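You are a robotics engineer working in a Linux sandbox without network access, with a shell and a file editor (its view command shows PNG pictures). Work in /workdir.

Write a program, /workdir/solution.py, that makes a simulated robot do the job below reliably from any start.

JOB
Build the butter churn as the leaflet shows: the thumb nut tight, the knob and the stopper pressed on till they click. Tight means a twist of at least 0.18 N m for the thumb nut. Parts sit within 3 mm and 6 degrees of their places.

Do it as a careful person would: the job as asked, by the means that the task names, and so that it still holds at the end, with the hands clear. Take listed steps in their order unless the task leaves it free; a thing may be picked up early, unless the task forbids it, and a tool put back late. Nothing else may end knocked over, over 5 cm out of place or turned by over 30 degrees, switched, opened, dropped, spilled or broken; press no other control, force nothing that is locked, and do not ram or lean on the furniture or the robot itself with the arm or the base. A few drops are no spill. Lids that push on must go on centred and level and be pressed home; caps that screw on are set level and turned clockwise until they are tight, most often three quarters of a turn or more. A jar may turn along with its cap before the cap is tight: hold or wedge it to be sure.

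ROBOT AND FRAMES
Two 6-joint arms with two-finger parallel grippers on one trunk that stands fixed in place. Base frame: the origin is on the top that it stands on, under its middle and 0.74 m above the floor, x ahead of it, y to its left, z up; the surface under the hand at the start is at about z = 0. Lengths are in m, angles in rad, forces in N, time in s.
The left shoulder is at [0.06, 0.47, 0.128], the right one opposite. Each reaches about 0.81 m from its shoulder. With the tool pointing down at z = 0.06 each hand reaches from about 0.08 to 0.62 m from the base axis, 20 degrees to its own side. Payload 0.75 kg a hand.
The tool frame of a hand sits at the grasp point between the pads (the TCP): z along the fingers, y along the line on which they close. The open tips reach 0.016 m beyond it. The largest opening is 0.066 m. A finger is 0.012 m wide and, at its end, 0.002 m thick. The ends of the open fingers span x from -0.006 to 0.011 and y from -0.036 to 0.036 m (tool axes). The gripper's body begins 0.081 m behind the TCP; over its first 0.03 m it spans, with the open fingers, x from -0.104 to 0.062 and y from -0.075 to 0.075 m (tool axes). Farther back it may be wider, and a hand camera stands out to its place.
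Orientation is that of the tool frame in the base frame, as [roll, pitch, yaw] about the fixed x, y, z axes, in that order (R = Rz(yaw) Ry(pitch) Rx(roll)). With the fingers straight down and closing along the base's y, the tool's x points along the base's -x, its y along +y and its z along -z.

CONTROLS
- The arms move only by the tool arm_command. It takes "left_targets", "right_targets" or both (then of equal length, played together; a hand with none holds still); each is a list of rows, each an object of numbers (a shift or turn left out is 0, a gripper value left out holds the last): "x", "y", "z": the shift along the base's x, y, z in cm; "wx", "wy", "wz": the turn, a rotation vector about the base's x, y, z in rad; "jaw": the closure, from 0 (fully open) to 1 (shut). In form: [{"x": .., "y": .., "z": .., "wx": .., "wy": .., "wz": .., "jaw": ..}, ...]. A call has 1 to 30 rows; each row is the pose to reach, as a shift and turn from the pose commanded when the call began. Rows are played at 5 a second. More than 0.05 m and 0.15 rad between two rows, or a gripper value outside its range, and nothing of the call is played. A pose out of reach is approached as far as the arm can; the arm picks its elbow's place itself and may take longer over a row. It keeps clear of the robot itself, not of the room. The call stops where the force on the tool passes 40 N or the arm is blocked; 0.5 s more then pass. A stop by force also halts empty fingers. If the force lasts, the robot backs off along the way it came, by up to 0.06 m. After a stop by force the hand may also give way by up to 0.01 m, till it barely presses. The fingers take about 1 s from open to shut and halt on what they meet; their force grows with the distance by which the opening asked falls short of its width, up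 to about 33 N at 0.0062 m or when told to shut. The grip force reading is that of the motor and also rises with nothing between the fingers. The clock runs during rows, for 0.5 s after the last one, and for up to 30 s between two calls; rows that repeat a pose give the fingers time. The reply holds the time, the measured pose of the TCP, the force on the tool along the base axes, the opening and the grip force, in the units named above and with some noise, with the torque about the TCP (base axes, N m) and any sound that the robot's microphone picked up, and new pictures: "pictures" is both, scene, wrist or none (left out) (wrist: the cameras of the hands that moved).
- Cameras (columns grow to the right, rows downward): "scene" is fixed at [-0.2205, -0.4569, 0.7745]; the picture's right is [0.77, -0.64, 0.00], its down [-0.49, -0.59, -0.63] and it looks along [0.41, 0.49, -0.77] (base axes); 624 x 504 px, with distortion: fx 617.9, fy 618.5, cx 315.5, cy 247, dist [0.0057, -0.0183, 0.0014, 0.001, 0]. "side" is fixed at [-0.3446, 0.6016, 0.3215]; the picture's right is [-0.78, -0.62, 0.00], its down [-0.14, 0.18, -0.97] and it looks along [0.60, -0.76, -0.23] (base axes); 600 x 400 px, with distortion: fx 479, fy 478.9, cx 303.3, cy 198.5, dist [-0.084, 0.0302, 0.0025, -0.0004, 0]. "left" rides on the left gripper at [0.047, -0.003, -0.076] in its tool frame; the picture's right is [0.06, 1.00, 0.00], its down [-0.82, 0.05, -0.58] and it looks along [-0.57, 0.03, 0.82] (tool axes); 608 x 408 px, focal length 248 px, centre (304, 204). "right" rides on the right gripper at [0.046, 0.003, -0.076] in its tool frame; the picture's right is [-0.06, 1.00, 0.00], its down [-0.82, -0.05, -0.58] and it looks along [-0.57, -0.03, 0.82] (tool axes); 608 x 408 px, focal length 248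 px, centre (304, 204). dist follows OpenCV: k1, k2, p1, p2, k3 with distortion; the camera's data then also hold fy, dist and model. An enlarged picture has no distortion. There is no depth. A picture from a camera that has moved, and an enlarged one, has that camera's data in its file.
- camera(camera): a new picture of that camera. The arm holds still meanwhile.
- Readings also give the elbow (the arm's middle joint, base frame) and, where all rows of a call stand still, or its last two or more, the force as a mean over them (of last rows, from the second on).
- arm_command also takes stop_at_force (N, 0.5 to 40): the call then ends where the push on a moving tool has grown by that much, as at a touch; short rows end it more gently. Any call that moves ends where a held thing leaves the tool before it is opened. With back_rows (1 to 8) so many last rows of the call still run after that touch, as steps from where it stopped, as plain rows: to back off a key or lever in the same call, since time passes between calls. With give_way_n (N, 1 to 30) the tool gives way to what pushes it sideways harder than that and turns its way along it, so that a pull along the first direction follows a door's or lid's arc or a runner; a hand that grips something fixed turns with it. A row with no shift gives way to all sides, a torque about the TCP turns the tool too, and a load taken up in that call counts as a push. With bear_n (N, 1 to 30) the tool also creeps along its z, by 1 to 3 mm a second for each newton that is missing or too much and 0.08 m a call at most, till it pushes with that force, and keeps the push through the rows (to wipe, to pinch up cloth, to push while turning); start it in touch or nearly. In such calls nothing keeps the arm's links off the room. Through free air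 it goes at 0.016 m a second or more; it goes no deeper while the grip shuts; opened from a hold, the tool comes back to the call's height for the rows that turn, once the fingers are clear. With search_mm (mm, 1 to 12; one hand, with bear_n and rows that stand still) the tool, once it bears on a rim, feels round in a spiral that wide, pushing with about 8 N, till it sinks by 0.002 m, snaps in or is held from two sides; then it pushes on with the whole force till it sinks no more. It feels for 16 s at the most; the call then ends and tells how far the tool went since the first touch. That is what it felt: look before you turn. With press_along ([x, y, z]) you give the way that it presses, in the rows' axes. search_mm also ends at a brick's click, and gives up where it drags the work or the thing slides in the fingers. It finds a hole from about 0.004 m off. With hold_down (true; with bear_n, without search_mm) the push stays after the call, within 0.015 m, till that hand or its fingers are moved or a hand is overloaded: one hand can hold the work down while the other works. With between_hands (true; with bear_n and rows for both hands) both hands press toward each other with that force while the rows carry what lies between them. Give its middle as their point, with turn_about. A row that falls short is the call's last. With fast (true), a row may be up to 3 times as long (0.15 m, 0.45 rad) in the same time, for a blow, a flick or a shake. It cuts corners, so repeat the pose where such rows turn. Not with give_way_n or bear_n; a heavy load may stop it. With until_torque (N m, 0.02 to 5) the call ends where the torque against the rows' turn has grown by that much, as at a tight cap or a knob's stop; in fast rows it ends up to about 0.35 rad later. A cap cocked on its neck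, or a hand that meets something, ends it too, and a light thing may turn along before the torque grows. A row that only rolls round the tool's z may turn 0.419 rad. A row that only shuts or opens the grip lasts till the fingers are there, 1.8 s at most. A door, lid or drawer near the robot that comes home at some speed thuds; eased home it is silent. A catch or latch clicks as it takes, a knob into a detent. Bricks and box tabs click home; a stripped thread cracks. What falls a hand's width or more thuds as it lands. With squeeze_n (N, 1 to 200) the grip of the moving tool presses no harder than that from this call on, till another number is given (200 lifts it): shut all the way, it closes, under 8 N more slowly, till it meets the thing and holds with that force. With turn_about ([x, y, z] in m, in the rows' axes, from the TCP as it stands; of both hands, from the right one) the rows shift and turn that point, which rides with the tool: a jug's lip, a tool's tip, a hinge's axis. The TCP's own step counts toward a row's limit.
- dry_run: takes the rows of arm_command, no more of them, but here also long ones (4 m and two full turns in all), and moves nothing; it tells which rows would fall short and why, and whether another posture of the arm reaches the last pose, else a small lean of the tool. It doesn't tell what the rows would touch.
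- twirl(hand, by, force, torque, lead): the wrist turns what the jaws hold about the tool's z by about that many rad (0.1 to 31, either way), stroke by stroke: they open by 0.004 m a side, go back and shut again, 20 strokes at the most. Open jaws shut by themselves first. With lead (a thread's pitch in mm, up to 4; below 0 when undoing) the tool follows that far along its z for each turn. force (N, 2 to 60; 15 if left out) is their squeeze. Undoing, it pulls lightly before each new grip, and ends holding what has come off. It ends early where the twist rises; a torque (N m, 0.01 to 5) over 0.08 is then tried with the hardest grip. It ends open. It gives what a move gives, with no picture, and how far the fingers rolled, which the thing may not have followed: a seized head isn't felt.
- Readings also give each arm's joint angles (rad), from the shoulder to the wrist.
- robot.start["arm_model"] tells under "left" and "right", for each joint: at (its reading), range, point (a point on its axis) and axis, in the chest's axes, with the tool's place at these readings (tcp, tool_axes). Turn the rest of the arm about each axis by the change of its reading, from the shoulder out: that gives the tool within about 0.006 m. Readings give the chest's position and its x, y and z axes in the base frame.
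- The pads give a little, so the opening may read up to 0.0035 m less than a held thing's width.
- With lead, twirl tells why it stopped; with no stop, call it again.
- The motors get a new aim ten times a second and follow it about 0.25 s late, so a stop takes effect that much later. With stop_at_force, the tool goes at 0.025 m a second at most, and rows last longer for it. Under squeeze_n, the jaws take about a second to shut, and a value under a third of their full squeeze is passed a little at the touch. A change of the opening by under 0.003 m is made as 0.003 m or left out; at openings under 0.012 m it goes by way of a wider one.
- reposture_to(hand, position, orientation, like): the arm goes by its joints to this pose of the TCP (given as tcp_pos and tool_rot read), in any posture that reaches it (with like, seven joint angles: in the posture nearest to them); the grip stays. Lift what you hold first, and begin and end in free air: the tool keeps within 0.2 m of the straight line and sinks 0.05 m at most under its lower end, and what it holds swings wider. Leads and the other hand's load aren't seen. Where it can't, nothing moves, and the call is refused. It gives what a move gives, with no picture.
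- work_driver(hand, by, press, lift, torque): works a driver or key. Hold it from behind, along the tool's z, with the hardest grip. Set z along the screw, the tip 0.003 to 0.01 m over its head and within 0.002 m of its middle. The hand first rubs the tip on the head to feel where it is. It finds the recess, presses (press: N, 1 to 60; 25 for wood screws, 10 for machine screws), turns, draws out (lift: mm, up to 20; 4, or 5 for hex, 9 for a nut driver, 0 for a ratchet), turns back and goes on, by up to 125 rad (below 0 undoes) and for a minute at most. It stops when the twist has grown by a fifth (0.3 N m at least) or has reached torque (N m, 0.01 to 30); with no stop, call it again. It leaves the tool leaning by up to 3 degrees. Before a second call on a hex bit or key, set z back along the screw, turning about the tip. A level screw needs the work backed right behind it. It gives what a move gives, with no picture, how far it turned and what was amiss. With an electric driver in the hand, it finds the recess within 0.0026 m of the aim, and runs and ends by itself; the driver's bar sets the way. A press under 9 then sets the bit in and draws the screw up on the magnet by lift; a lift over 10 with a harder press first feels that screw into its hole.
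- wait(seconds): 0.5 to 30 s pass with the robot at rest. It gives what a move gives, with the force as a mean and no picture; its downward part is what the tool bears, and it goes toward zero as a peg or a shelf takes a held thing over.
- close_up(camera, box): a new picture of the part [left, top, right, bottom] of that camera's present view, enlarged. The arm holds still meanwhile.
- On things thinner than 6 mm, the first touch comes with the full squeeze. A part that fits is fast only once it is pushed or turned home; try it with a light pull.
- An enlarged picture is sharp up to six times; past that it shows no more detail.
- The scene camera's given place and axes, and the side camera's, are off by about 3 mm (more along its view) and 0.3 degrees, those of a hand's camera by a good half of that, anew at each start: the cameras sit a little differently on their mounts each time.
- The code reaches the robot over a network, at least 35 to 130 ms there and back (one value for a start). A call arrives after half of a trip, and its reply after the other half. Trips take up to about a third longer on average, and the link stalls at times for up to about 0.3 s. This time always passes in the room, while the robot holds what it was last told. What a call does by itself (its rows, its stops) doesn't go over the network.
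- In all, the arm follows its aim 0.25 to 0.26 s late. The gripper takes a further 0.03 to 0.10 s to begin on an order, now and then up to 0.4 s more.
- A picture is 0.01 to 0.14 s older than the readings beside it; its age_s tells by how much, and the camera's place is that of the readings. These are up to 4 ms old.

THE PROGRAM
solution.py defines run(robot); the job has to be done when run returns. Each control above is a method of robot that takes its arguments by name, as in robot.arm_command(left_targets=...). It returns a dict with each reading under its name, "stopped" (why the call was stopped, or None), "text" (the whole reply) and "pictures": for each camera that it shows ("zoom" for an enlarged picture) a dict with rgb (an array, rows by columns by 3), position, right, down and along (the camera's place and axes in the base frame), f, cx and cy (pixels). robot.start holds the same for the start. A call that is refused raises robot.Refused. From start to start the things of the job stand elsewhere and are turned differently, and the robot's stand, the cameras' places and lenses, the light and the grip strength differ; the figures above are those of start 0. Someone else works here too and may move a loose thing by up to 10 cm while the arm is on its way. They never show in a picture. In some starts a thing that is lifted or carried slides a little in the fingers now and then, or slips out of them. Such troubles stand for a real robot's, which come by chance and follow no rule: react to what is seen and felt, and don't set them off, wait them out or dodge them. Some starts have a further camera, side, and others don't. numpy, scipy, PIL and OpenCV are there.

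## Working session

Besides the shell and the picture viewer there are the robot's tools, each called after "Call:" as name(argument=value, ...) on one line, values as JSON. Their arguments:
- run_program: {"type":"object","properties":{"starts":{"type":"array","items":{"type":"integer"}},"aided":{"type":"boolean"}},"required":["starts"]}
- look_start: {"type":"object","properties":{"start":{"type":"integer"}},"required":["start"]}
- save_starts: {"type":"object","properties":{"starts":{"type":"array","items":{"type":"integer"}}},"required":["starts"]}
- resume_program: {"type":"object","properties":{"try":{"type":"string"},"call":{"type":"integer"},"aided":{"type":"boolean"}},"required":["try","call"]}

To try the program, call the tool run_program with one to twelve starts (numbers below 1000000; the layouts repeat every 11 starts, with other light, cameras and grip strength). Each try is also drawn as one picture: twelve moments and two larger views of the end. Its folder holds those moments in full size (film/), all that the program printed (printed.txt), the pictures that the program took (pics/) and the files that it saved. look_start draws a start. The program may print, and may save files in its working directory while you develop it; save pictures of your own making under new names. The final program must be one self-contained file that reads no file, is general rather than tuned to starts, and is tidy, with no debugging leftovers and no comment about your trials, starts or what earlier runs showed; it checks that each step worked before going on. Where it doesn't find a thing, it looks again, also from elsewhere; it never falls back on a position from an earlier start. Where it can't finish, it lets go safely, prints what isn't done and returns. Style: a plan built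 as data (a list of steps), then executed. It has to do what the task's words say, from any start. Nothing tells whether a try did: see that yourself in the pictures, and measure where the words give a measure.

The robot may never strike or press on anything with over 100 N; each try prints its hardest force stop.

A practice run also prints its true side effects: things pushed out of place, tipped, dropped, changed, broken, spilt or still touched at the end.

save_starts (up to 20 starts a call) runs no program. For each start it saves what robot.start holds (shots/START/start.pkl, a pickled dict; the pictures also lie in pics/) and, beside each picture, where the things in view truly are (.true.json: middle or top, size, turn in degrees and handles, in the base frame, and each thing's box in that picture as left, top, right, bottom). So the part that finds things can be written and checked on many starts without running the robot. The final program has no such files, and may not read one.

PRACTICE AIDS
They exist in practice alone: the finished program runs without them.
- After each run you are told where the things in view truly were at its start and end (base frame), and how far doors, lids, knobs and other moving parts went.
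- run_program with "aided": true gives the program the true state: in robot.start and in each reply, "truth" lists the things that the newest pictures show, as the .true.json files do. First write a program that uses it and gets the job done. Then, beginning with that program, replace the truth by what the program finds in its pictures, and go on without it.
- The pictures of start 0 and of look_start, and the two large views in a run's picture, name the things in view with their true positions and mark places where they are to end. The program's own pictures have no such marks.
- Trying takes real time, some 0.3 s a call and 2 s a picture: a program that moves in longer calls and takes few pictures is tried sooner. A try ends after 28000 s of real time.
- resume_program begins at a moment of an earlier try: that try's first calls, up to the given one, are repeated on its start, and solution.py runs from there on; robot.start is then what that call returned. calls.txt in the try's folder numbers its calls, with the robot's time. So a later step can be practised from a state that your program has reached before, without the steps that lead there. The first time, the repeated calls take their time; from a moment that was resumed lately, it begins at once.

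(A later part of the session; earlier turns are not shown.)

Call:
run_program(starts=[2], aided=true)

```text
start 2: the program ran to its end; ended at 96 s after 127 calls; force stops 0; side effects: none; picture: runs/003_start2/film.png
truly, at the start (base frame, m): churn pot middle [0.201, -0.04, 0.058], turned -78.0 degrees; churn shaft middle [0.277, -0.304, 0.081], turned -90.0 degrees; wooden dasher middle [0.253, 0.222, 0.016], turned -95.0 degrees; blue spacer middle [0.277, -0.194, 0.011], turned -90.0 degrees; wooden dasher middle [0.233, 0.128, 0.016], turned -95.0 degrees; churn lid middle [0.115, 0.212, 0.018], turned -95.0 degrees; white bush middle [0.222, -0.249, 0.014], turned -90.0 degrees; red crank middle [0.095, -0.244, 0.016], turned -90.0 degrees; steel washer middle [0.154, -0.311, 0.016], turned -90.0 degrees; green stopper middle [0.141, 0.112, 0.016], turned -95.0 degrees; thumb nut middle [0.157, -0.244, 0.012], turned -90.0 degrees; black knob middle [0.162, -0.187, 0.021], turned -90.0 degrees; napkin middle [0.315, 0.443, 0.02], its own corners [[0.324, 0.457, 0.001], [0.218, 0.387, 0.003], [0.215, 0.483, 0.008], [0.319, 0.418, 0.054]], 19% lying open; shaft tray middle [0.187, -0.249, 0.011], turned -90.0 degrees; churn leaflet middle [0.459, -0.034, 0.133], turned -86.0 degrees; dasher tray middle [0.167, 0.182, 0.007], turned -95.0 degrees
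truly, at the end (base frame, m): churn pot middle [0.255, -0.037, 0.058], turned -79.0 degrees; churn shaft middle [0.277, -0.304, 0.081], turned -90.0 degrees; wooden dasher middle [0.253, 0.222, 0.016], turned -95.0 degrees; blue spacer middle [0.277, -0.194, 0.011], turned -90.0 degrees; wooden dasher middle [0.233, 0.128, 0.016], turned -95.0 degrees; churn lid middle [0.115, 0.212, 0.018], turned -95.0 degrees; white bush middle [0.222, -0.249, 0.014], turned -90.0 degrees; red crank middle [0.095, -0.244, 0.016], turned -90.0 degrees; steel washer middle [0.154, -0.311, 0.016], turned -90.0 degrees; green stopper middle [0.141, 0.112, 0.016], turned -95.0 degrees; thumb nut middle [0.157, -0.244, 0.012], turned -90.0 degrees; black knob middle [0.162, -0.187, 0.021], turned -90.0 degrees; dasher tray middle [0.167, 0.182, 0.007], turned -95.0 degrees; shaft tray middle [0.187, -0.249, 0.011], turned -90.0 degrees; napkin middle [0.315, 0.443, 0.02], its own corners [[0.324, 0.457, 0.001], [0.218, 0.387, 0.003], [0.215, 0.483, 0.008], [0.319, 0.418, 0.054]], 19% lying open; churn leaflet middle [0.459, -0.034, 0.133], turned -86.0 degrees
39, 0.002, 1.48, 1.257]
step 2 1 [-0.3 -0.8  1. ] [-0.23  0.    0.  ] [-0.4, 0.3, -5.6] [1.257, 0.372, 0.0, 1.335, 0.002, 1.485, 1.257]
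step 2 1 [ 0.  -0.2  0.8] [-0.11  0.11  0.  ] [-0.6, -0.3, -5.9] [1.257, 0.372, 0.0, 1.333, 0.002, 1.491, 1.257]
step 2 1 [0.5 0.5 1.6] [ 0.11 -0.17 -0.  ] [-0.7, -0.9, -5.5] [1.257, 0.37, 0.0, 1.328, 0.002, 1.494, 1.257]
step 2 1 [-0.3 -0.4  1.4] [0. 0. 0.] [-0.8, -0.8, -6.4] [1.257, 0.37, 0.0, 1.325, 0.002, 1.497, 1.257]
step 2 -1 [0.1 0.1 0.4] [ 0.06 -0.   -0.  ] [0.5, 1.8, -4.3] [1.255, 0.37, 0.0, 1.325, 0.002, 1.497, 1.257]
step 2 -1 [0.2 0.2 0.3] [0. 0. 0.] [2.2, 5.9, -1.4] [1.255, 0.37, 0.0, 1.325, 0.002, 1.497, 1.257]
step 2 -1 [0.4 1.  0.1] [ 0.34 -0.06 -0.  ] [2.2, 9.9, 1.2] [1.255, 0.368, 0.0, 1.325, 0.002, 1.494, 1.257]
step 2 -1 [0.2 0.5 0.2] [ 0.17 -0.11 -0.  ] [4.4, 12.4, 3.1] [1.255, 0.368, 0.0, 1.325, 0.002, 1.489, 1.257]
step 2 -1 [ 0.1 -0.1 -1.3] [ 0.11 -0.   -0.  ] [3.8, 13.9, 3.1] [1.255, 0.368, 0.0, 1.328, 0.002, 1.485, 1.257]
step 2 -1 [ 0.1  0.3 -1.2] [ 0.11 -0.   -0.  ] [4.2, 12.2, 3.3] [1.255, 0.368, 0.0, 1.333, 0.002, 1.478, 1.257]
step 2 -1 [-0.3 -0.3 -1.4] [0. 0. 0.] [3.5, 12.9, 2.1] [1.255, 0.367, 0.0, 1.339, 0.002, 1.473, 1.257]
step 2 -1 [ 0.4  0.  -0.7] [ 0.11  0.06 -0.  ] [3.7, 12.0, 2.7] [1.255, 0.367, 0.0, 1.342, 0.002, 1.468, 1.257]
  goto right 0 [2.2 5.3 6.7] [ 0.66 -0.17 -0.2 ] [3.7, 8.0, 3.8] None
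  goto left 0 [0. 0. 0.] [0. 0. 0.] [-0.7, 0.0, 0.0] None
  goto left 0 [-1.4  5.4  1.6] [ 0.49 -0.4   0.21] [-3.5, 6.3, -3.6] None
wooden dasher
  goto left 0 [ 1.7 -4.1  5.9] [-0.49 -0.8  -0.04] [0.6, -0.9, 2.8] None
  goto left 1 [-1.  -0.4 -1.5] [ 0.09 -0.17 -0.21] [-0.7, -1.2, 5.0] None
  goto left 2 [-0.2  0.4 -2.3] [ 0.03  0.11 -0.21] [-1.0, 1.8, 0.4] None
  goto left 0 [-1.4  2.  -5.3] [ 0.63  0.46 -0.  ] [-3.5, 3.5, -3.5] None
  goto left 0 [ 8.9 -2.9  0.7] [0.61 0.12 0.61] [1.7, -7.8, -0.1] None
churn lid
  goto left 0 [ 7.5 -1.8  0.6] [0.61 0.   0.49] [2.4, -7.5, -1.5] None
  goto left 1 [ 7.4 -1.6  0.5] [0.61 0.   0.49] [2.9, -8.2, -0.3] None
  goto left 2 [ 7.4 -1.5  0.5] [0.61 0.   0.49] [3.0, -7.6, -1.1] None
  goto left 0 [-0.1  0.2 -0.1] [0. 0. 0.] [2.6, -6.7, -0.5] None
  goto left 0 [-19.3  98.4   0. ] [0.61 0.   0.49] [0.9, 1.9, -2.7] None
green stopper
  goto left 0 [-19.3  98.2   4.7] [0.61 0.   0.49] [-0.1, 1.8, -3.0] None
  goto left 1 [-19.2  98.    4.8] [0.49 0.   0.49] [0.3, 2.0, -2.2] None
  goto left 2 [-19.   97.7   4.9] [0.49 0.   0.49] [0.0, 2.1, -3.0] None
```

```bash
cd /workdir; cat runs/003_start2/printed.txt | cut -c1-190
```

```text
  goto right 0 [-0.2 -0.1  0. ] [ 0.11  0.11 -0.06] [0.6, 1.0, 1.6] None
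  goto right 0 [ 3.2  1.8 -2.7] [-0.84  0.8   0.1 ] [7.9, 5.9, 8.2] None
churn shaft
  goto right 0 [-3.  -1.4  1.7] [-0.03 -0.11  0.09] [5.8, 5.9, 3.6] None
  goto right 1 [-1.1 -0.4  1. ] [ 0.38 -0.52  0.09] [3.5, 3.6, 3.6] None
  goto right 2 [-0.6 -0.6  0.9] [ 0.38 -0.57 -0.09] [-0.4, 0.2, -0.4] None
  goto right 0 [-0.9 -1.1 -3.3] [-0.17  0.34 -0.17] [-4.5, -2.8, -6.0] None
  goto right 0 [-0.3 -3.2  2.5] [ 0.38 -0.4  -0.09] [-5.2, -7.0, -5.8] None
blue spacer
  goto right 0 [2.1 3.8 6. ] [-0.03 -0.17  0.02] [0.8, 1.5, 3.4] None
  goto right 1 [-1.   0.5 -1.7] [-0.09 -0.11  0.09] [1.6, 2.0, 5.3] None
  goto right 2 [-0.8  0.  -2. ] [-0.09 -0.11  0.02] [-1.2, 0.2, 1.7] None
  goto right 0 [-2.3 -3.7 -7.8] [-1.03  0.8  -0.04] [-4.0, -2.6, -3.8] None
  goto right 0 [4.2 3.  1.1] [-0.21  0.11  0.09] [5.8, 7.1, -0.3] None
white bush
  goto right 0 [-0.1 -1.   0.9] [ 0.09 -0.11  0.21] [6.5, 7.0, 0.0] None
  goto right 1 [-1.  -0.4  1. ] [ 0.21 -0.   -0.09] [5.1, 5.5, 0.7] None
  goto right 2 [-1.1 -0.5  0.9] [ 0.21 -0.   -0.09] [2.6, 3.2, -1.4] None
  goto right 0 [0. 0. 0.] [0. 0. 0.] [2.7, 2.7, -0.9] None
  goto right 0 [2.5 3.2 2.5] [ 0.72 -0.29 -0.32] [5.4, 7.2, -1.3] None
steel washer
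  goto right 0 [-0.7 -0.5  4.9] [ 0.38 -0.23 -0.09] [2.4, 0.6, 4.3] None
  goto right 1 [-0.5 -0.4 -0.7] [ 0.21 -0.29  0.09] [-0.4, -2.4, 2.7] None
  goto right 2 [-0.7 -0.9 -1.3] [-0.09 -0.29  0.03] [-1.3, -2.5, 0.1] None
  goto right 0 [-1.4 -2.2 -3.2] [-0.63  0.46  0.06] [-3.0, -1.9, -3.7] None
  goto right 0 [-0.9 -3.2 -0.4] [-0.44  0.17  0.09] [-3.4, -7.1, -0.2] None
thumb nut
  goto right 0 [0.4 1.3 0.5] [-0.03 -0.    0.21] [-2.9, -9.0, 0.9] None
  goto right 1 [1.1 2.6 0.7] [ 0.32 -0.11 -0.09] [-0.7, -1.3, 1.4] None
  goto right 2 [1.5 2.7 0.7] [ 0.32 -0.23 -0.09] [2.4, 2.5, 1.6] None
  goto right 0 [-2.6 -5.2 -8.9] [-1.5   0.63  0.  ] [0.9, 0.1, -7.2] None
  goto right 0 [1.7 0.5 6.9] [ 1.29 -0.63 -0.08] [-2.6, -7.9, -2.0] None
black knob
  goto right 0 [-0.1  0.2  1. ] [ 0.21  0.17 -0.21] [-2.5, -7.8, -1.9] None
  goto right 1 [ 0.2  0.5 -0.5] [-0.09  0.17 -0.03] [-2.4, -8.1, -1.9] None
  goto right 2 [ 0.1  0.7 -0.3] [-0.09  0.06 -0.03] [-2.0, -6.4, -1.9] None
  goto right 0 [0.1 0.2 0.1] [-0.    0.    0.13] [-1.0, -5.5, -0.8] None
  goto right 0 [24.7 22.3 -2.5] [-1.01  0.28  0.32] [3.2, 9.3, 0.2] None
red crank
  goto right 0 [24.6 22.1  7.1] [-1.01  0.28  0.38] [3.7, 8.6, 0.1] None
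  goto right 1 [24.6 22.   7. ] [-1.01  0.28  0.38] [2.9, 8.2, -0.1] None
  goto right 2 [24.5 21.8  7. ] [-1.01  0.28  0.38] [2.9, 7.4, -0.8] None
refused -19 is not a number from 0 to 408
  goto right 0 [-0.2  0.9 -5.8] [-0.52  0.11  0.12] [0.4, 0.4, -5.9] None
  goto right 0 [-1.6 -2.1  5.3] [ 1.01 -0.52 -0.32] [-4.3, -10.9, -5.0] None
churn pot
  goto right 0 [1.4 1.1 6.5] [ 0.78 -0.29  0.21] [0.2, 2.2, 4.6] None
  goto right 1 [ 0.8  0.2 -0.7] [ 0.21 -0.   -0.09] [0.4, 2.1, 5.1] None
  goto right 2 [ 0.5 -0.3 -3.2] [-0.21  0.11 -0.09] [-2.0, -6.5, -0.9] None
clock: 40.3
left_tcp_pos: [0.3956, 0.4699, 0.2041]
left_tool_rot: [-3.14, -0.014, 3.14]
left_contact_force: [0.4, -0.7, 0.2]
left_wrist_torque: [0.0, 0.0, -0.02]
left_grip_width: 0.0659
left_grip_force: 0.0
left_joint angles: [0.0, -0.065, 0.0, 1.728, 0.002, 1.494, -0.002]
left_elbow: [0.0998, 0.4701, 0.4308]
right_tcp_pos: [0.2015, -0.0403, 0.1578]
right_tool_rot: [-3.138, -0.002, 3.14]
right_contact_force: [-2.0, -6.5, -0.9]
right_wrist_torque: [0.25, -0.06, 0.03]
right_grip_width: 0.0659
right_grip_force: 0.0
right_joint angles: [1.251, 0.337, 0.0, 1.349, 0.002, 1.461, 1.253]
right_elbow: [0.1091, -0.3229, 0.392]
right joints allow a turn about the tool's z of: [1.745, -4.189]
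chest position: [-0.0001, 0.0002, 0.128]
chest axes: [[1.0, 0.0, 0.0], [0.0, 1.0, 0.0], [0.0, 0.0, 1.0]]
step 0 1 [ 0.  -0.1 -0.1] [-0.11  0.    0.  ] [-1.5, -5.3, -0.3] [1.253, 0.337, 0.0, 1.349, 0.002, 1.463, 1.253]
step 0 1 [ 0.4 -0.2 -0.7] [-0.06  0.11  0.  ] [-2.9, -7.2, -1.6] [1.251, 0.337, 0.0, 1.349, 0.002, 1.463, 1.251]
step 0 1 [ 1.1 -0.4 -0.7] [-0.11  0.    0.  ] [-3.4, -10.2, -2.5] [1.248, 0.34, 0.0, 1.347, 0.002, 1.463, 1.25]
step 0 1 [ 1.4 -0.4  0. ] [0. 0. 0.] [-3.8, -8.4, -1.6] [1.244, 0.34, 0.0, 1.347, 0.002, 1.464, 1.246]
step 0 1 [ 1.6 -0.2 -0.5] [-0.06  0.06  0.  ] [-5.4, -12.9, -4.2] [1.241, 0.344, 0.0, 1.344, 0.002, 1.466, 1.243]
step 0 1 [ 1.8 -0.3 -0.2] [0. 0. 0.] [-4.6, -12.6, -4.5] [1.237, 0.344, 0.0, 1.342, 0.002, 1.466, 1.239]
step 0 1 [1.6 0.1 0.3] [0. 0. 0.] [-5.0, -11.8, -3.9] [1.234, 0.346, 0.0, 1.339, 0.002, 1.468, 1.236]
step 0 1 [1.2 0.5 0.5] [0. 0. 0.] [-4.4, -12.5, -4.3] [1.232, 0.349, 0.0, 1.333, 0.002, 1.471, 1.234]
step 0 -1 [0.1 0.1 0. ] [0. 0. 0.] [-3.6, -8.0, -1.6] [1.232, 0.349, 0.0, 1.333, 0.002, 1.471, 1.234]
step 0 -1 [-0.4  0.3  0. ] [0. 0. 0.] [0.0, -0.9, 1.5] [1.234, 0.349, 0.0, 1.333, 0.002, 1.471, 1.234]
step 0 -1 [-1.1  0.3 -0.3] [0. 0. 0.] [2.0, 3.7, 3.6] [1.236, 0.349, 0.0, 1.333, 0.002, 1.471, 1.236]
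step 0 -1 [-0.8  0.1  0. ] [0. 0. 0.] [1.2, 4.0, 3.5] [1.237, 0.351, 0.0, 1.333, 0.002, 1.47, 1.237]
step 0 -1 [-2.1  0.4 -0.3] [-0.11  0.    0.  ] [1.1, 0.5, 2.3] [1.243, 0.351, 0.0, 1.333, 0.002, 1.47, 1.243]
step 0 -1 [-0.8  0.5  0. ] [0. 0. 0.] [1.2, 2.6, 2.6] [1.244, 0.351, 0.0, 1.335, 0.002, 1.47, 1.244]
step 0 -1 [-2.  -0.1 -1.4] [-0.23  0.    0.13] [3.3, 6.3, 3.9] [1.248, 0.351, 0.0, 1.339, 0.002, 1.47, 1.248]
step 0 -1 [-1.9 -0.2 -0.7] [-0.11  0.11 -0.07] [2.4, 4.7, 2.6] [1.253, 0.351, 0.0, 1.342, 0.002, 1.468, 1.251]
step 1 1 [-0.4  0.  -0.1] [0. 0. 0.] [-0.2, -4.3, -1.1] [1.253, 0.351, 0.0, 1.342, 0.002, 1.468, 1.253]
step 1 1 [-0.7  0.5  0. ] [0. 0. 0.] [-3.9, -11.2, -3.9] [1.255, 0.351, 0.0, 1.342, 0.002, 1.468, 1.253]
step 1 1 [0.5 1.3 1.6] [ 0.29 -0.11  0.07] [-4.0, -12.6, -4.8] [1.255, 0.351, 0.0, 1.335, 0.002, 1.468, 1.255]
step 1 1 [-0.4  1.6  0.3] [ 0.11 -0.06 -0.  ] [-3.8, -12.2, -4.0] [1.257, 0.354, 0.0, 1.328, 0.002, 1.471, 1.255]
step 1 1 [0.1 1.2 0.1] [-0.11  0.06  0.  ] [-5.0, -13.0, -4.0] [1.257, 0.36, 0.0, 1.319, 0.002, 1.475, 1.257]
step 1 1 [ 0.4  1.3 -0.1] [0. 0. 0.] [-3.9, -12.2, -5.2] [1.257, 0.365, 0.0, 1.312, 0.002, 1.477, 1.257]
step 1 1 [-0.1  1.5 -0.1] [0. 0. 0.] [-4.1, -13.0, -4.3] [1.258, 0.37, 0.0, 1.306, 0.002, 1.48, 1.258]
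step 1 1 [0.1 1.6 0. ] [0. 0. 0.] [-3.5, -12.6, -4.6] [1.26, 0.375, 0.0, 1.297, 0.002, 1.482, 1.258]
step 1 -1 [-0.1  0.2  0.1] [0. 0. 0.] [-0.8, -7.2, -1.2] [1.26, 0.375, 0.0, 1.297, 0.002, 1.484, 1.26]
step 1 -1 [0. 0. 0.] [0. 0. 0.] [1.0, 1.8, 1.7] [1.26, 0.375, 0.0, 1.297, 0.002, 1.484, 1.26]
step 1 -1 [-0.5 -0.9 -1.2] [-0.17 -0.   -0.06] [2.8, 6.0, 4.3] [1.26, 0.375, 0.0, 1.3, 0.002, 1.484, 1.26]
step 1 -1 [-0.2 -1.1 -2.4] [-0.29  0.11  0.  ] [2.6, 8.5, 3.5] [1.26, 0.375, 0.0, 1.307, 0.002, 1.48, 1.26]
step 1 -1 [-0.6 -1.7 -3.4] [-0.34  0.11  0.06] [2.7, 10.4, 4.4] [1.26, 0.375, 0.0, 1.319, 0.002, 1.475, 1.26]
step 1 -1 [ 0.5 -1.2 -0.7] [-0.17  0.06 -0.12] [3.4, 11.8, 3.1] [1.258, 0.375, 0.0, 1.323, 0.002, 1.475, 1.258]
step 1 -1 [-0.5 -1.6 -2.6] [-0.4   0.12  0.  ] [3.2, 14.3, 2.6] [1.258, 0.375, 0.0, 1.333, 0.002, 1.473, 1.258]
step 1 -1 [ 0.3 -1.2 -1.3] [-0.11  0.11  0.  ] [4.6, 13.5, 2.5] [1.257, 0.374, 0.0, 1.337, 0.002, 1.471, 1.257]
step 2 1 [ 0.  -0.1  0.1] [0. 0. 0.] [3.9, 11.8, 1.1] [1.257, 0.374, 0.0, 1.339, 0.002, 1.471, 1.257]
step 2 1 [ 0.  -0.2  0.1] [0. 0. 0.] [2.5, 8.3, -1.2] [1.257, 0.374, 0.0, 1.339, 0.002, 1.471, 1.257]
step 2 1 [-0.4 -0.5  0.1] [-0.17  0.    0.  ] [1.6, 5.6, -3.9] [1.257, 0.374, 0.0, 1.339, 0.002, 1.475, 1.257]
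step 2 1 [ 0.  -0.7  0.4] [-0.17  0.11  0.  ] [0.1, 2.8, -4.6] [1.257, 0.372, 0.0, 1.339, 0.002, 1.48, 1.257]
step 2 1 [-0.3 -0.8  1. ] [-0.23  0.    0.  ] [-0.4, 0.3, -5.6] [1.257, 0.372, 0.0, 1.335, 0.002, 1.485, 1.257]
step 2 1 [ 0.  -0.2  0.8] [-0.11  0.11  0.  ] [-0.6, -0.3, -5.9] [1.257, 0.372, 0.0, 1.333, 0.002, 1.491, 1.257]
step 2 1 [0.5 0.5 1.6] [ 0.11 -0.17 -0.  ] [-0.7, -0.9, -5.5] [1.257, 0.37, 0.0, 1.328, 0.002, 1.494, 1.257]
step 2 1 [-0.3 -0.4  1.4] [0. 0. 0.] [-0.8, -0.8, -6.4] [1.257, 0.37, 0.0, 1.325, 0.002, 1.497, 1.257]
step 2 -1 [0.1 0.1 0.4] [ 0.06 -0.   -0.  ] [0.5, 1.8, -4.3] [1.255, 0.37, 0.0, 1.325, 0.002, 1.497, 1.257]
step 2 -1 [0.2 0.2 0.3] [0. 0. 0.] [2.2, 5.9, -1.4] [1.255, 0.37, 0.0, 1.325, 0.002, 1.497, 1.257]
step 2 -1 [0.4 1.  0.1] [ 0.34 -0.06 -0.  ] [2.2, 9.9, 1.2] [1.255, 0.368, 0.0, 1.325, 0.002, 1.494, 1.257]
step 2 -1 [0.2 0.5 0.2] [ 0.17 -0.11 -0.  ] [4.4, 12.4, 3.1] [1.255, 0.368, 0.0, 1.325, 0.002, 1.489, 1.257]
step 2 -1 [ 0.1 -0.1 -1.3] [ 0.11 -0.   -0.  ] [3.8, 13.9, 3.1] [1.255, 0.368, 0.0, 1.328, 0.002, 1.485, 1.257]
step 2 -1 [ 0.1  0.3 -1.2] [ 0.11 -0.   -0.  ] [4.2, 12.2, 3.3] [1.255, 0.368, 0.0, 1.333, 0.002, 1.478, 1.257]
step 2 -1 [-0.3 -0.3 -1.4] [0. 0. 0.] [3.5, 12.9, 2.1] [1.255, 0.367, 0.0, 1.339, 0.002, 1.473, 1.257]
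step 2 -1 [ 0.4  0.  -0.7] [ 0.11  0.06 -0.  ] [3.7, 12.0, 2.7] [1.255, 0.367, 0.0, 1.342, 0.002, 1.468, 1.257]
  goto right 0 [2.2 5.3 6.7] [ 0.66 -0.17 -0.2 ] [3.7, 8.0, 3.8] None
  goto left 0 [0. 0. 0.] [0. 0. 0.] [-0.7, 0.0, 0.0] None
  goto left 0 [-1.4  5.4  1.6] [ 0.49 -0.4   0.21] [-3.5, 6.3, -3.6] None
wooden dasher
  goto left 0 [ 1.7 -4.1  5.9] [-0.49 -0.8  -0.04] [0.6, -0.9, 2.8] None
  goto left 1 [-1.  -0.4 -1.5] [ 0.09 -0.17 -0.21] [-0.7, -1.2, 5.0] None
  goto left 2 [-0.2  0.4 -2.3] [ 0.03  0.11 -0.21] [-1.0, 1.8, 0.4] None
  goto left 0 [-1.4  2.  -5.3] [ 0.63  0.46 -0.  ] [-3.5, 3.5, -3.5] None
  goto left 0 [ 8.9 -2.9  0.7] [0.61 0.12 0.61] [1.7, -7.8, -0.1] None
churn lid
  goto left 0 [ 7.5 -1.8  0.6] [0.61 0.   0.49] [2.4, -7.5, -1.5] None
  goto left 1 [ 7.4 -1.6  0.5] [0.61 0.   0.49] [2.9, -8.2, -0.3] None
  goto left 2 [ 7.4 -1.5  0.5] [0.61 0.   0.49] [3.0, -7.6, -1.1] None
  goto left 0 [-0.1  0.2 -0.1] [0. 0. 0.] [2.6, -6.7, -0.5] None
  goto left 0 [-19.3  98.4   0. ] [0.61 0.   0.49] [0.9, 1.9, -2.7] None
green stopper
  goto left 0 [-19.3  98.2   4.7] [0.61 0.   0.49] [-0.1, 1.8, -3.0] None
  goto left 1 [-19.2  98.    4.8] [0.49 0.   0.49] [0.3, 2.0, -2.2] None
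  goto left 2 [-19.   97.7   4.9] [0.49 0.   0.49] [0.0, 2.1, -3.0] None
```

```bash
cd /workdir; python3 -c "
import pickle,numpy as np,cv2
L=pickle.load(open('runs/003_start2/log.pkl','rb'))
seen=set()
for i,e in enumerate(L):
    for ln in e['r']['text'].split('\n'):
        if not any(ln.startswith(k) for k in ('left_','right_','clock','chest','right joints allow','left joints allow')):
            if ln[:40] not in seen: seen.add(ln[:40]); print(i,e['tag'],ln[:400])
print([ (k,type(v).__name__) for k,v in L[3]['r'].items()])
Z=[(e['tag'],e['r']['pictures']) for e in L if e['r'].get('pictures') and e['tag']!='start']
full=[cv2.putText(list(p.values())[0]['rgb'][...,::-1].copy(),t,(5,20),0,0.7,(0,255,255),2) for t,p in Z if 'zoom' not in t]
zo=[cv2.putText(cv2.resize(list(p.values())[0]['rgb'][...,::-1].copy(),(608,408)),t,(5,20),0,0.7,(0,255,255),2) for t,p in Z if 'zoom' in t]
for n,I in (('full',full),('zo',zo)):
    while len(I)<12: I.append(I[0]*0)
    cv2.imwrite(f'v/{n}.png',np.vstack([np.hstack(I[i:i+3]) for i in (0,3,6,9)]))
"
```

```text
6 churn shaft taken
7 churn shaft zoom 3.71 times; it has an f, cx and cy of its own
44 goto right hand out of reach, approached as far as the arm can: row 3 (row 3: the arm would meet the robot's body; short by 0.03 m and 0.0 rad)
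55 churn pot zoom 1.85 times; it has an f, cx and cy of its own
56 socket zoom 5.10 times; it has an f, cx and cy of its own
114 goto left hand out of reach, approached as far as the arm can: row 5 (row 5: the arm would meet the robot's body; short by 0.006 m and 0.0 rad)
[('stopped', 'NoneType'), ('text', 'str'), ('clock', 'float'), ('left_tcp_pos', 'list'), ('left_tool_rot', 'list'), ('left_contact_force', 'list'), ('left_wrist_torque', 'list'), ('left_grip_width', 'float'), ('left_grip_force', 'float'), ('left_joint angles', 'list'), ('left_elbow', 'list'), ('right_tcp_pos', 'list'), ('right_tool_rot', 'list'), ('right_contact_force', 'list'), ('right_wrist_torque', 'list'), ('right_grip_width', 'float'), ('right_grip_force', 'float'), ('right_joint angles', 'list'), ('right_elbow', 'list'), ("right joints allow a turn about the tool's z of", 'list'), ('chest position', 'list'), ('chest axes', 'list'), ('truth', 'list'), ('pictures', 'dict')]
```

View /workdir/v/full.png

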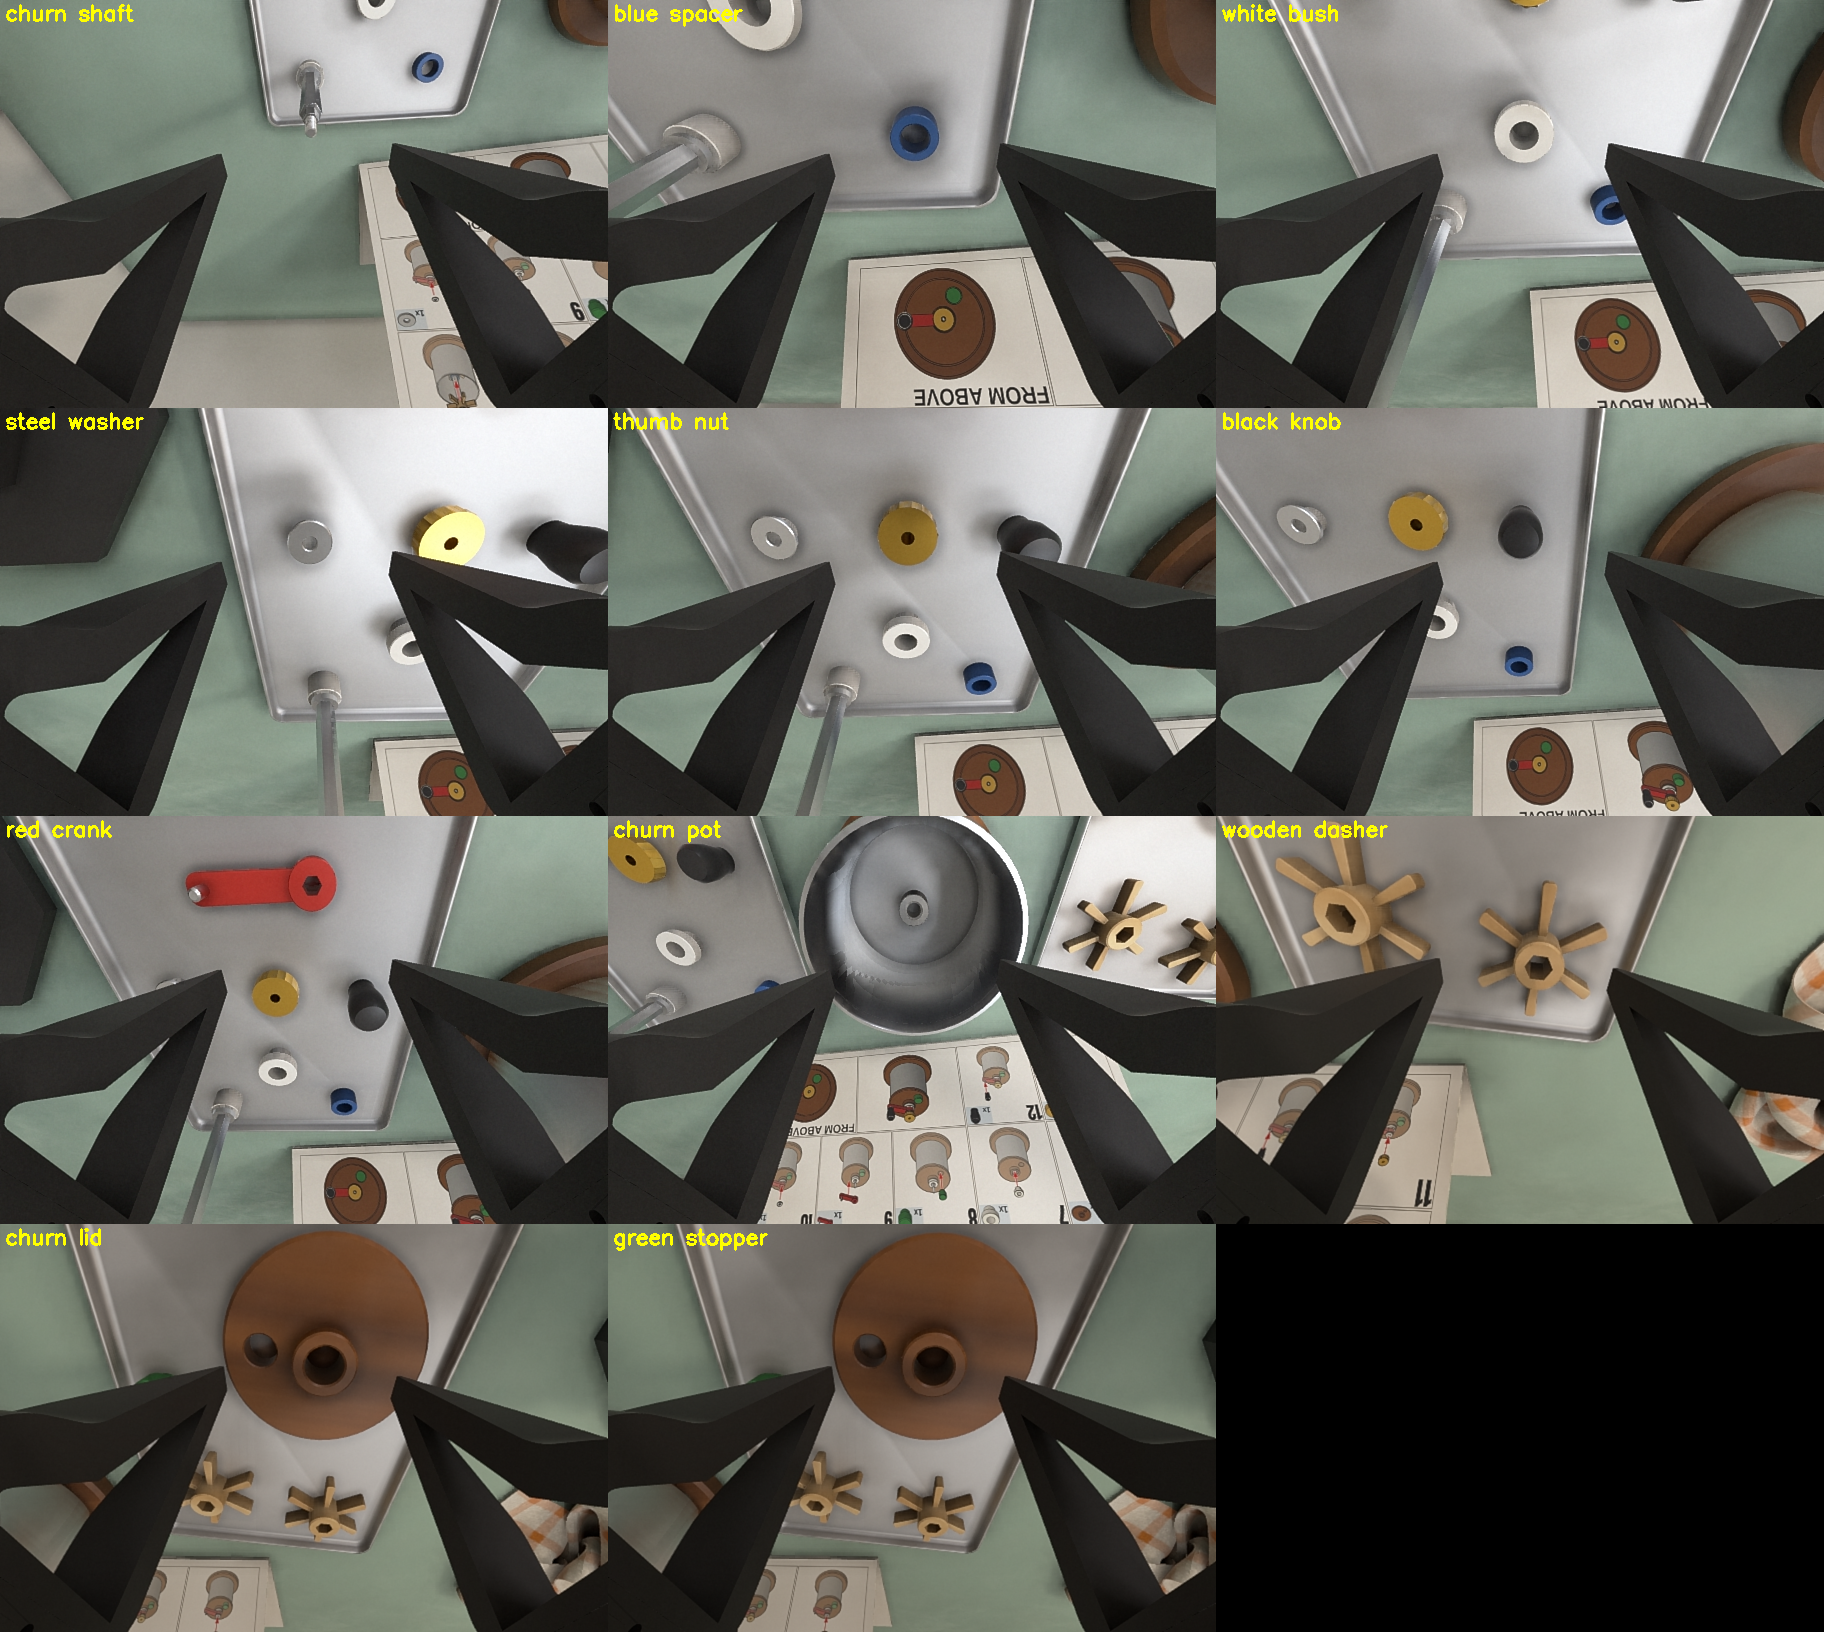

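View /workdir/v/zo.png

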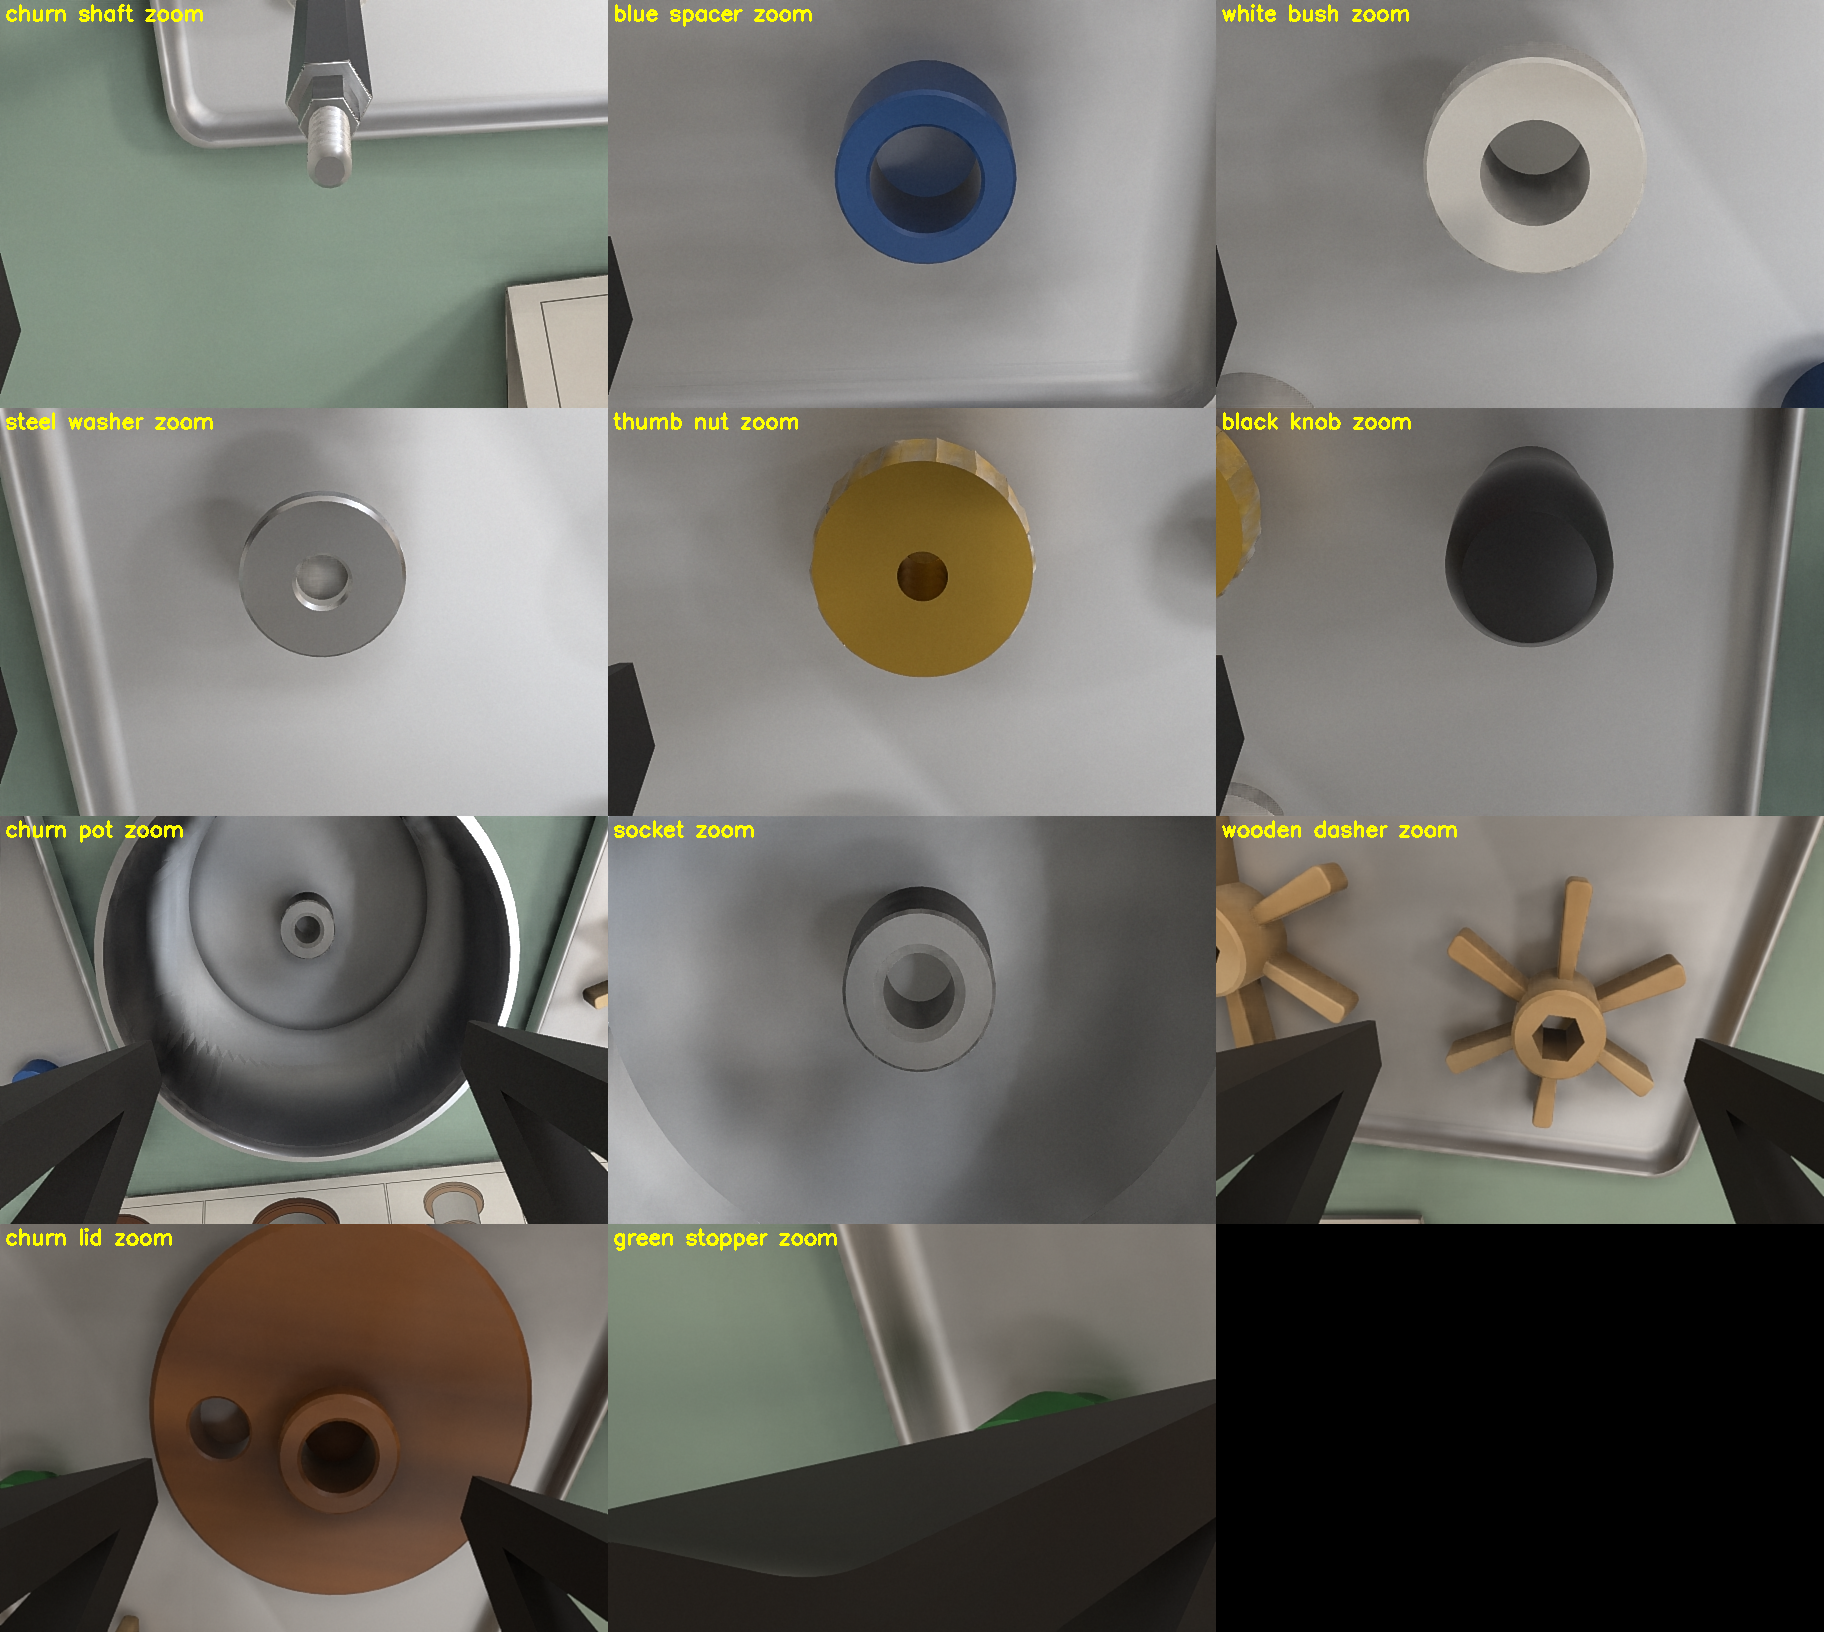

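```bash
cd /workdir; python3 -c "
import pickle,numpy as np,cv2
L=pickle.load(open('runs/003_start2/log.pkl','rb'))
prev=None
for i,e in enumerate(L):
    for t in e['r'].get('truth',[]):
        if t['name']=='churn pot' and t['centre']!=prev: print(i,e['tag'],t['centre'],e['r'].get('clock'),e['r'].get('right_tcp_pos')); prev=t['centre']
    if i in (44,45,114,115,119,120,121): print(i,[l for l in e['r']['text'].split('\n') if 'reach' in l or 'joint a' in l or 'elbow' in l])
print([(i,[t['name'][:9] for t in e['r'].get('truth',[])]) for i,e in enumerate(L) if i in (54,55,56,57,110,111)])
"; sed -n '100,127p' runs/003_start2/calls.txt | cut -c1-100 | head -12
```

```text
0 start [0.201, -0.04, 0.058] 0.0 [0.3108, -0.3267, 0.339]
44 ['left_joint angles: [0.0, -0.066, 0.0, 1.728, 0.002, 1.494, -0.002]', 'left_elbow: [0.0998, 0.4701, 0.4308]', 'right_joint angles: [1.333, -0.19, 0.0, 2.3, 0.002, 1.051, 1.326]', 'right_elbow: [0.06, -0.468, 0.4341]', "right hand out of reach, approached as far as the arm can: row 3 (row 3: the arm would meet the robot's body; short by 0.03 m and 0.0 rad)"]
45 ['left_joint angles: [0.0, -0.066, 0.0, 1.728, 0.002, 1.494, -0.002]', 'left_elbow: [0.0998, 0.4701, 0.4308]', 'right_joint angles: [1.333, -0.19, 0.0, 2.3, 0.002, 1.051, 1.326]', 'right_elbow: [0.06, -0.468, 0.4341]', "right hand out of reach, approached as far as the arm can: row 1 (row 1: the arm would meet the robot's body; short by 0.017 m and 0.017 rad)"]
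59 step [0.207, -0.04, 0.058] 42.9 [0.203, -0.041, 0.1563]
60 step [0.255, -0.037, 0.058] 43.7 [0.2044, -0.0414, 0.1563]
114 ['left_joint angles: [1.332, -0.15, 0.0, 2.267, 0.0, 1.033, 1.34]', 'left_elbow: [0.063, 0.456, 0.434]', "left hand out of reach, approached as far as the arm can: row 5 (row 5: the arm would meet the robot's body; short by 0.006 m and 0.0 rad)", 'right_joint angles: [1.091, -0.175, 0.0, 1.669, 0.005, 1.639, 1.094]', 'right_elbow: [0.063, -0.464, 0.434]']
115 ['left_joint angles: [1.335, -0.152, 0.0, 2.272, -0.002, 1.033, 1.344]', 'left_elbow: [0.0629, 0.4569, 0.434]', "left hand out of reach, approached as far as the arm can: row 1 (row 1: the arm would meet the robot's body; short by 0.008 m and 0.017 rad)", 'right_joint angles: [1.091, -0.175, 0.0, 1.669, 0.005, 1.639, 1.094]', 'right_elbow: [0.063, -0.464, 0.434]']
119 []
120 ['left_joint angles: [1.337, -0.154, 0.0, 2.272, -0.002, 1.033, 1.344]', 'left_elbow: [0.0629, 0.4569, 0.434]', 'right_joint angles: [1.091, -0.175, 0.0, 1.67, 0.005, 1.639, 1.094]', 'right_elbow: [0.063, -0.464, 0.434]']
121 ['left_joint angles: [1.339, -0.154, 0.0, 2.272, -0.002, 1.033, 1.347]', 'left_elbow: [0.0629, 0.4569, 0.434]', "left hand out of reach, approached as far as the arm can: row 1 (row 1: the arm would meet the robot's body; short by 0.022 m and 0.0 rad)", 'right_joint angles: [1.091, -0.176, 0.0, 1.67, 0.005, 1.641, 1.094]', 'right_elbow: [0.063, -0.464, 0.434]']
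[(54, ['churn pot', 'churn sha', 'wooden da', 'blue spac', 'wooden da', 'churn lid', 'white bus', 'red crank', 'steel was', 'green sto', 'thumb nut', 'black kno', 'napkin', 'churn lea', 'shaft tra', 'dasher tr']), (55, ['churn pot', 'churn sha', 'wooden da', 'blue spac', 'wooden da', 'churn lid', 'white bus', 'red crank', 'steel was', 'green sto', 'thumb nut', 'black kno', 'napkin', 'churn lea', 'shaft tra', 'dasher tr']), (56, ['churn pot', 'churn sha', 'wooden da', 'blue spac', 'wooden da', 'churn lid', 'white bus', 'red crank', 'steel was', 'green sto', 'thumb nut', 'black kno', 'napkin', 'churn lea', 'shaft tra', 'dasher tr']), (57, ['churn pot', 'churn sha', 'wooden da', 'blue spac', 'wooden da', 'churn lid', 'white bus', 'red crank', 'steel was', 'green sto', 'thumb nut', 'black kno', 'napkin', 'churn lea', 'shaft tra', 'dasher tr']), (110, ['churn pot', 'churn sha', 'wooden da', 'blue spac', 'wooden da', 'churn lid', 'white bus', 'red crank', 'steel was', 'green sto', 'thumb nut', 'black kno', 'dasher tr', 'napkin', 'shaft tra', 'churn lea']), (111, ['churn pot', 'churn sha', 'wooden da', 'blue spac', 'wooden da', 'churn lid', 'white bus', 'red crank', 'steel was', 'green sto', 'thumb nut', 'black kno', 'dasher tr', 'napkin', 'shaft tra', 'churn lea'])]
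100 75.4 s arm_command
101 76.1 s arm_command
102 76.9 s arm_command
103 77.7 s arm_command
104 78.5 s arm_command
105 80.5 s arm_command
106 81.3 s arm_command
107 83.9 s arm_command
108 85.4 s arm_command
109 86.3 s arm_command
110 87.1 s arm_command
111 87.2 s camera
```

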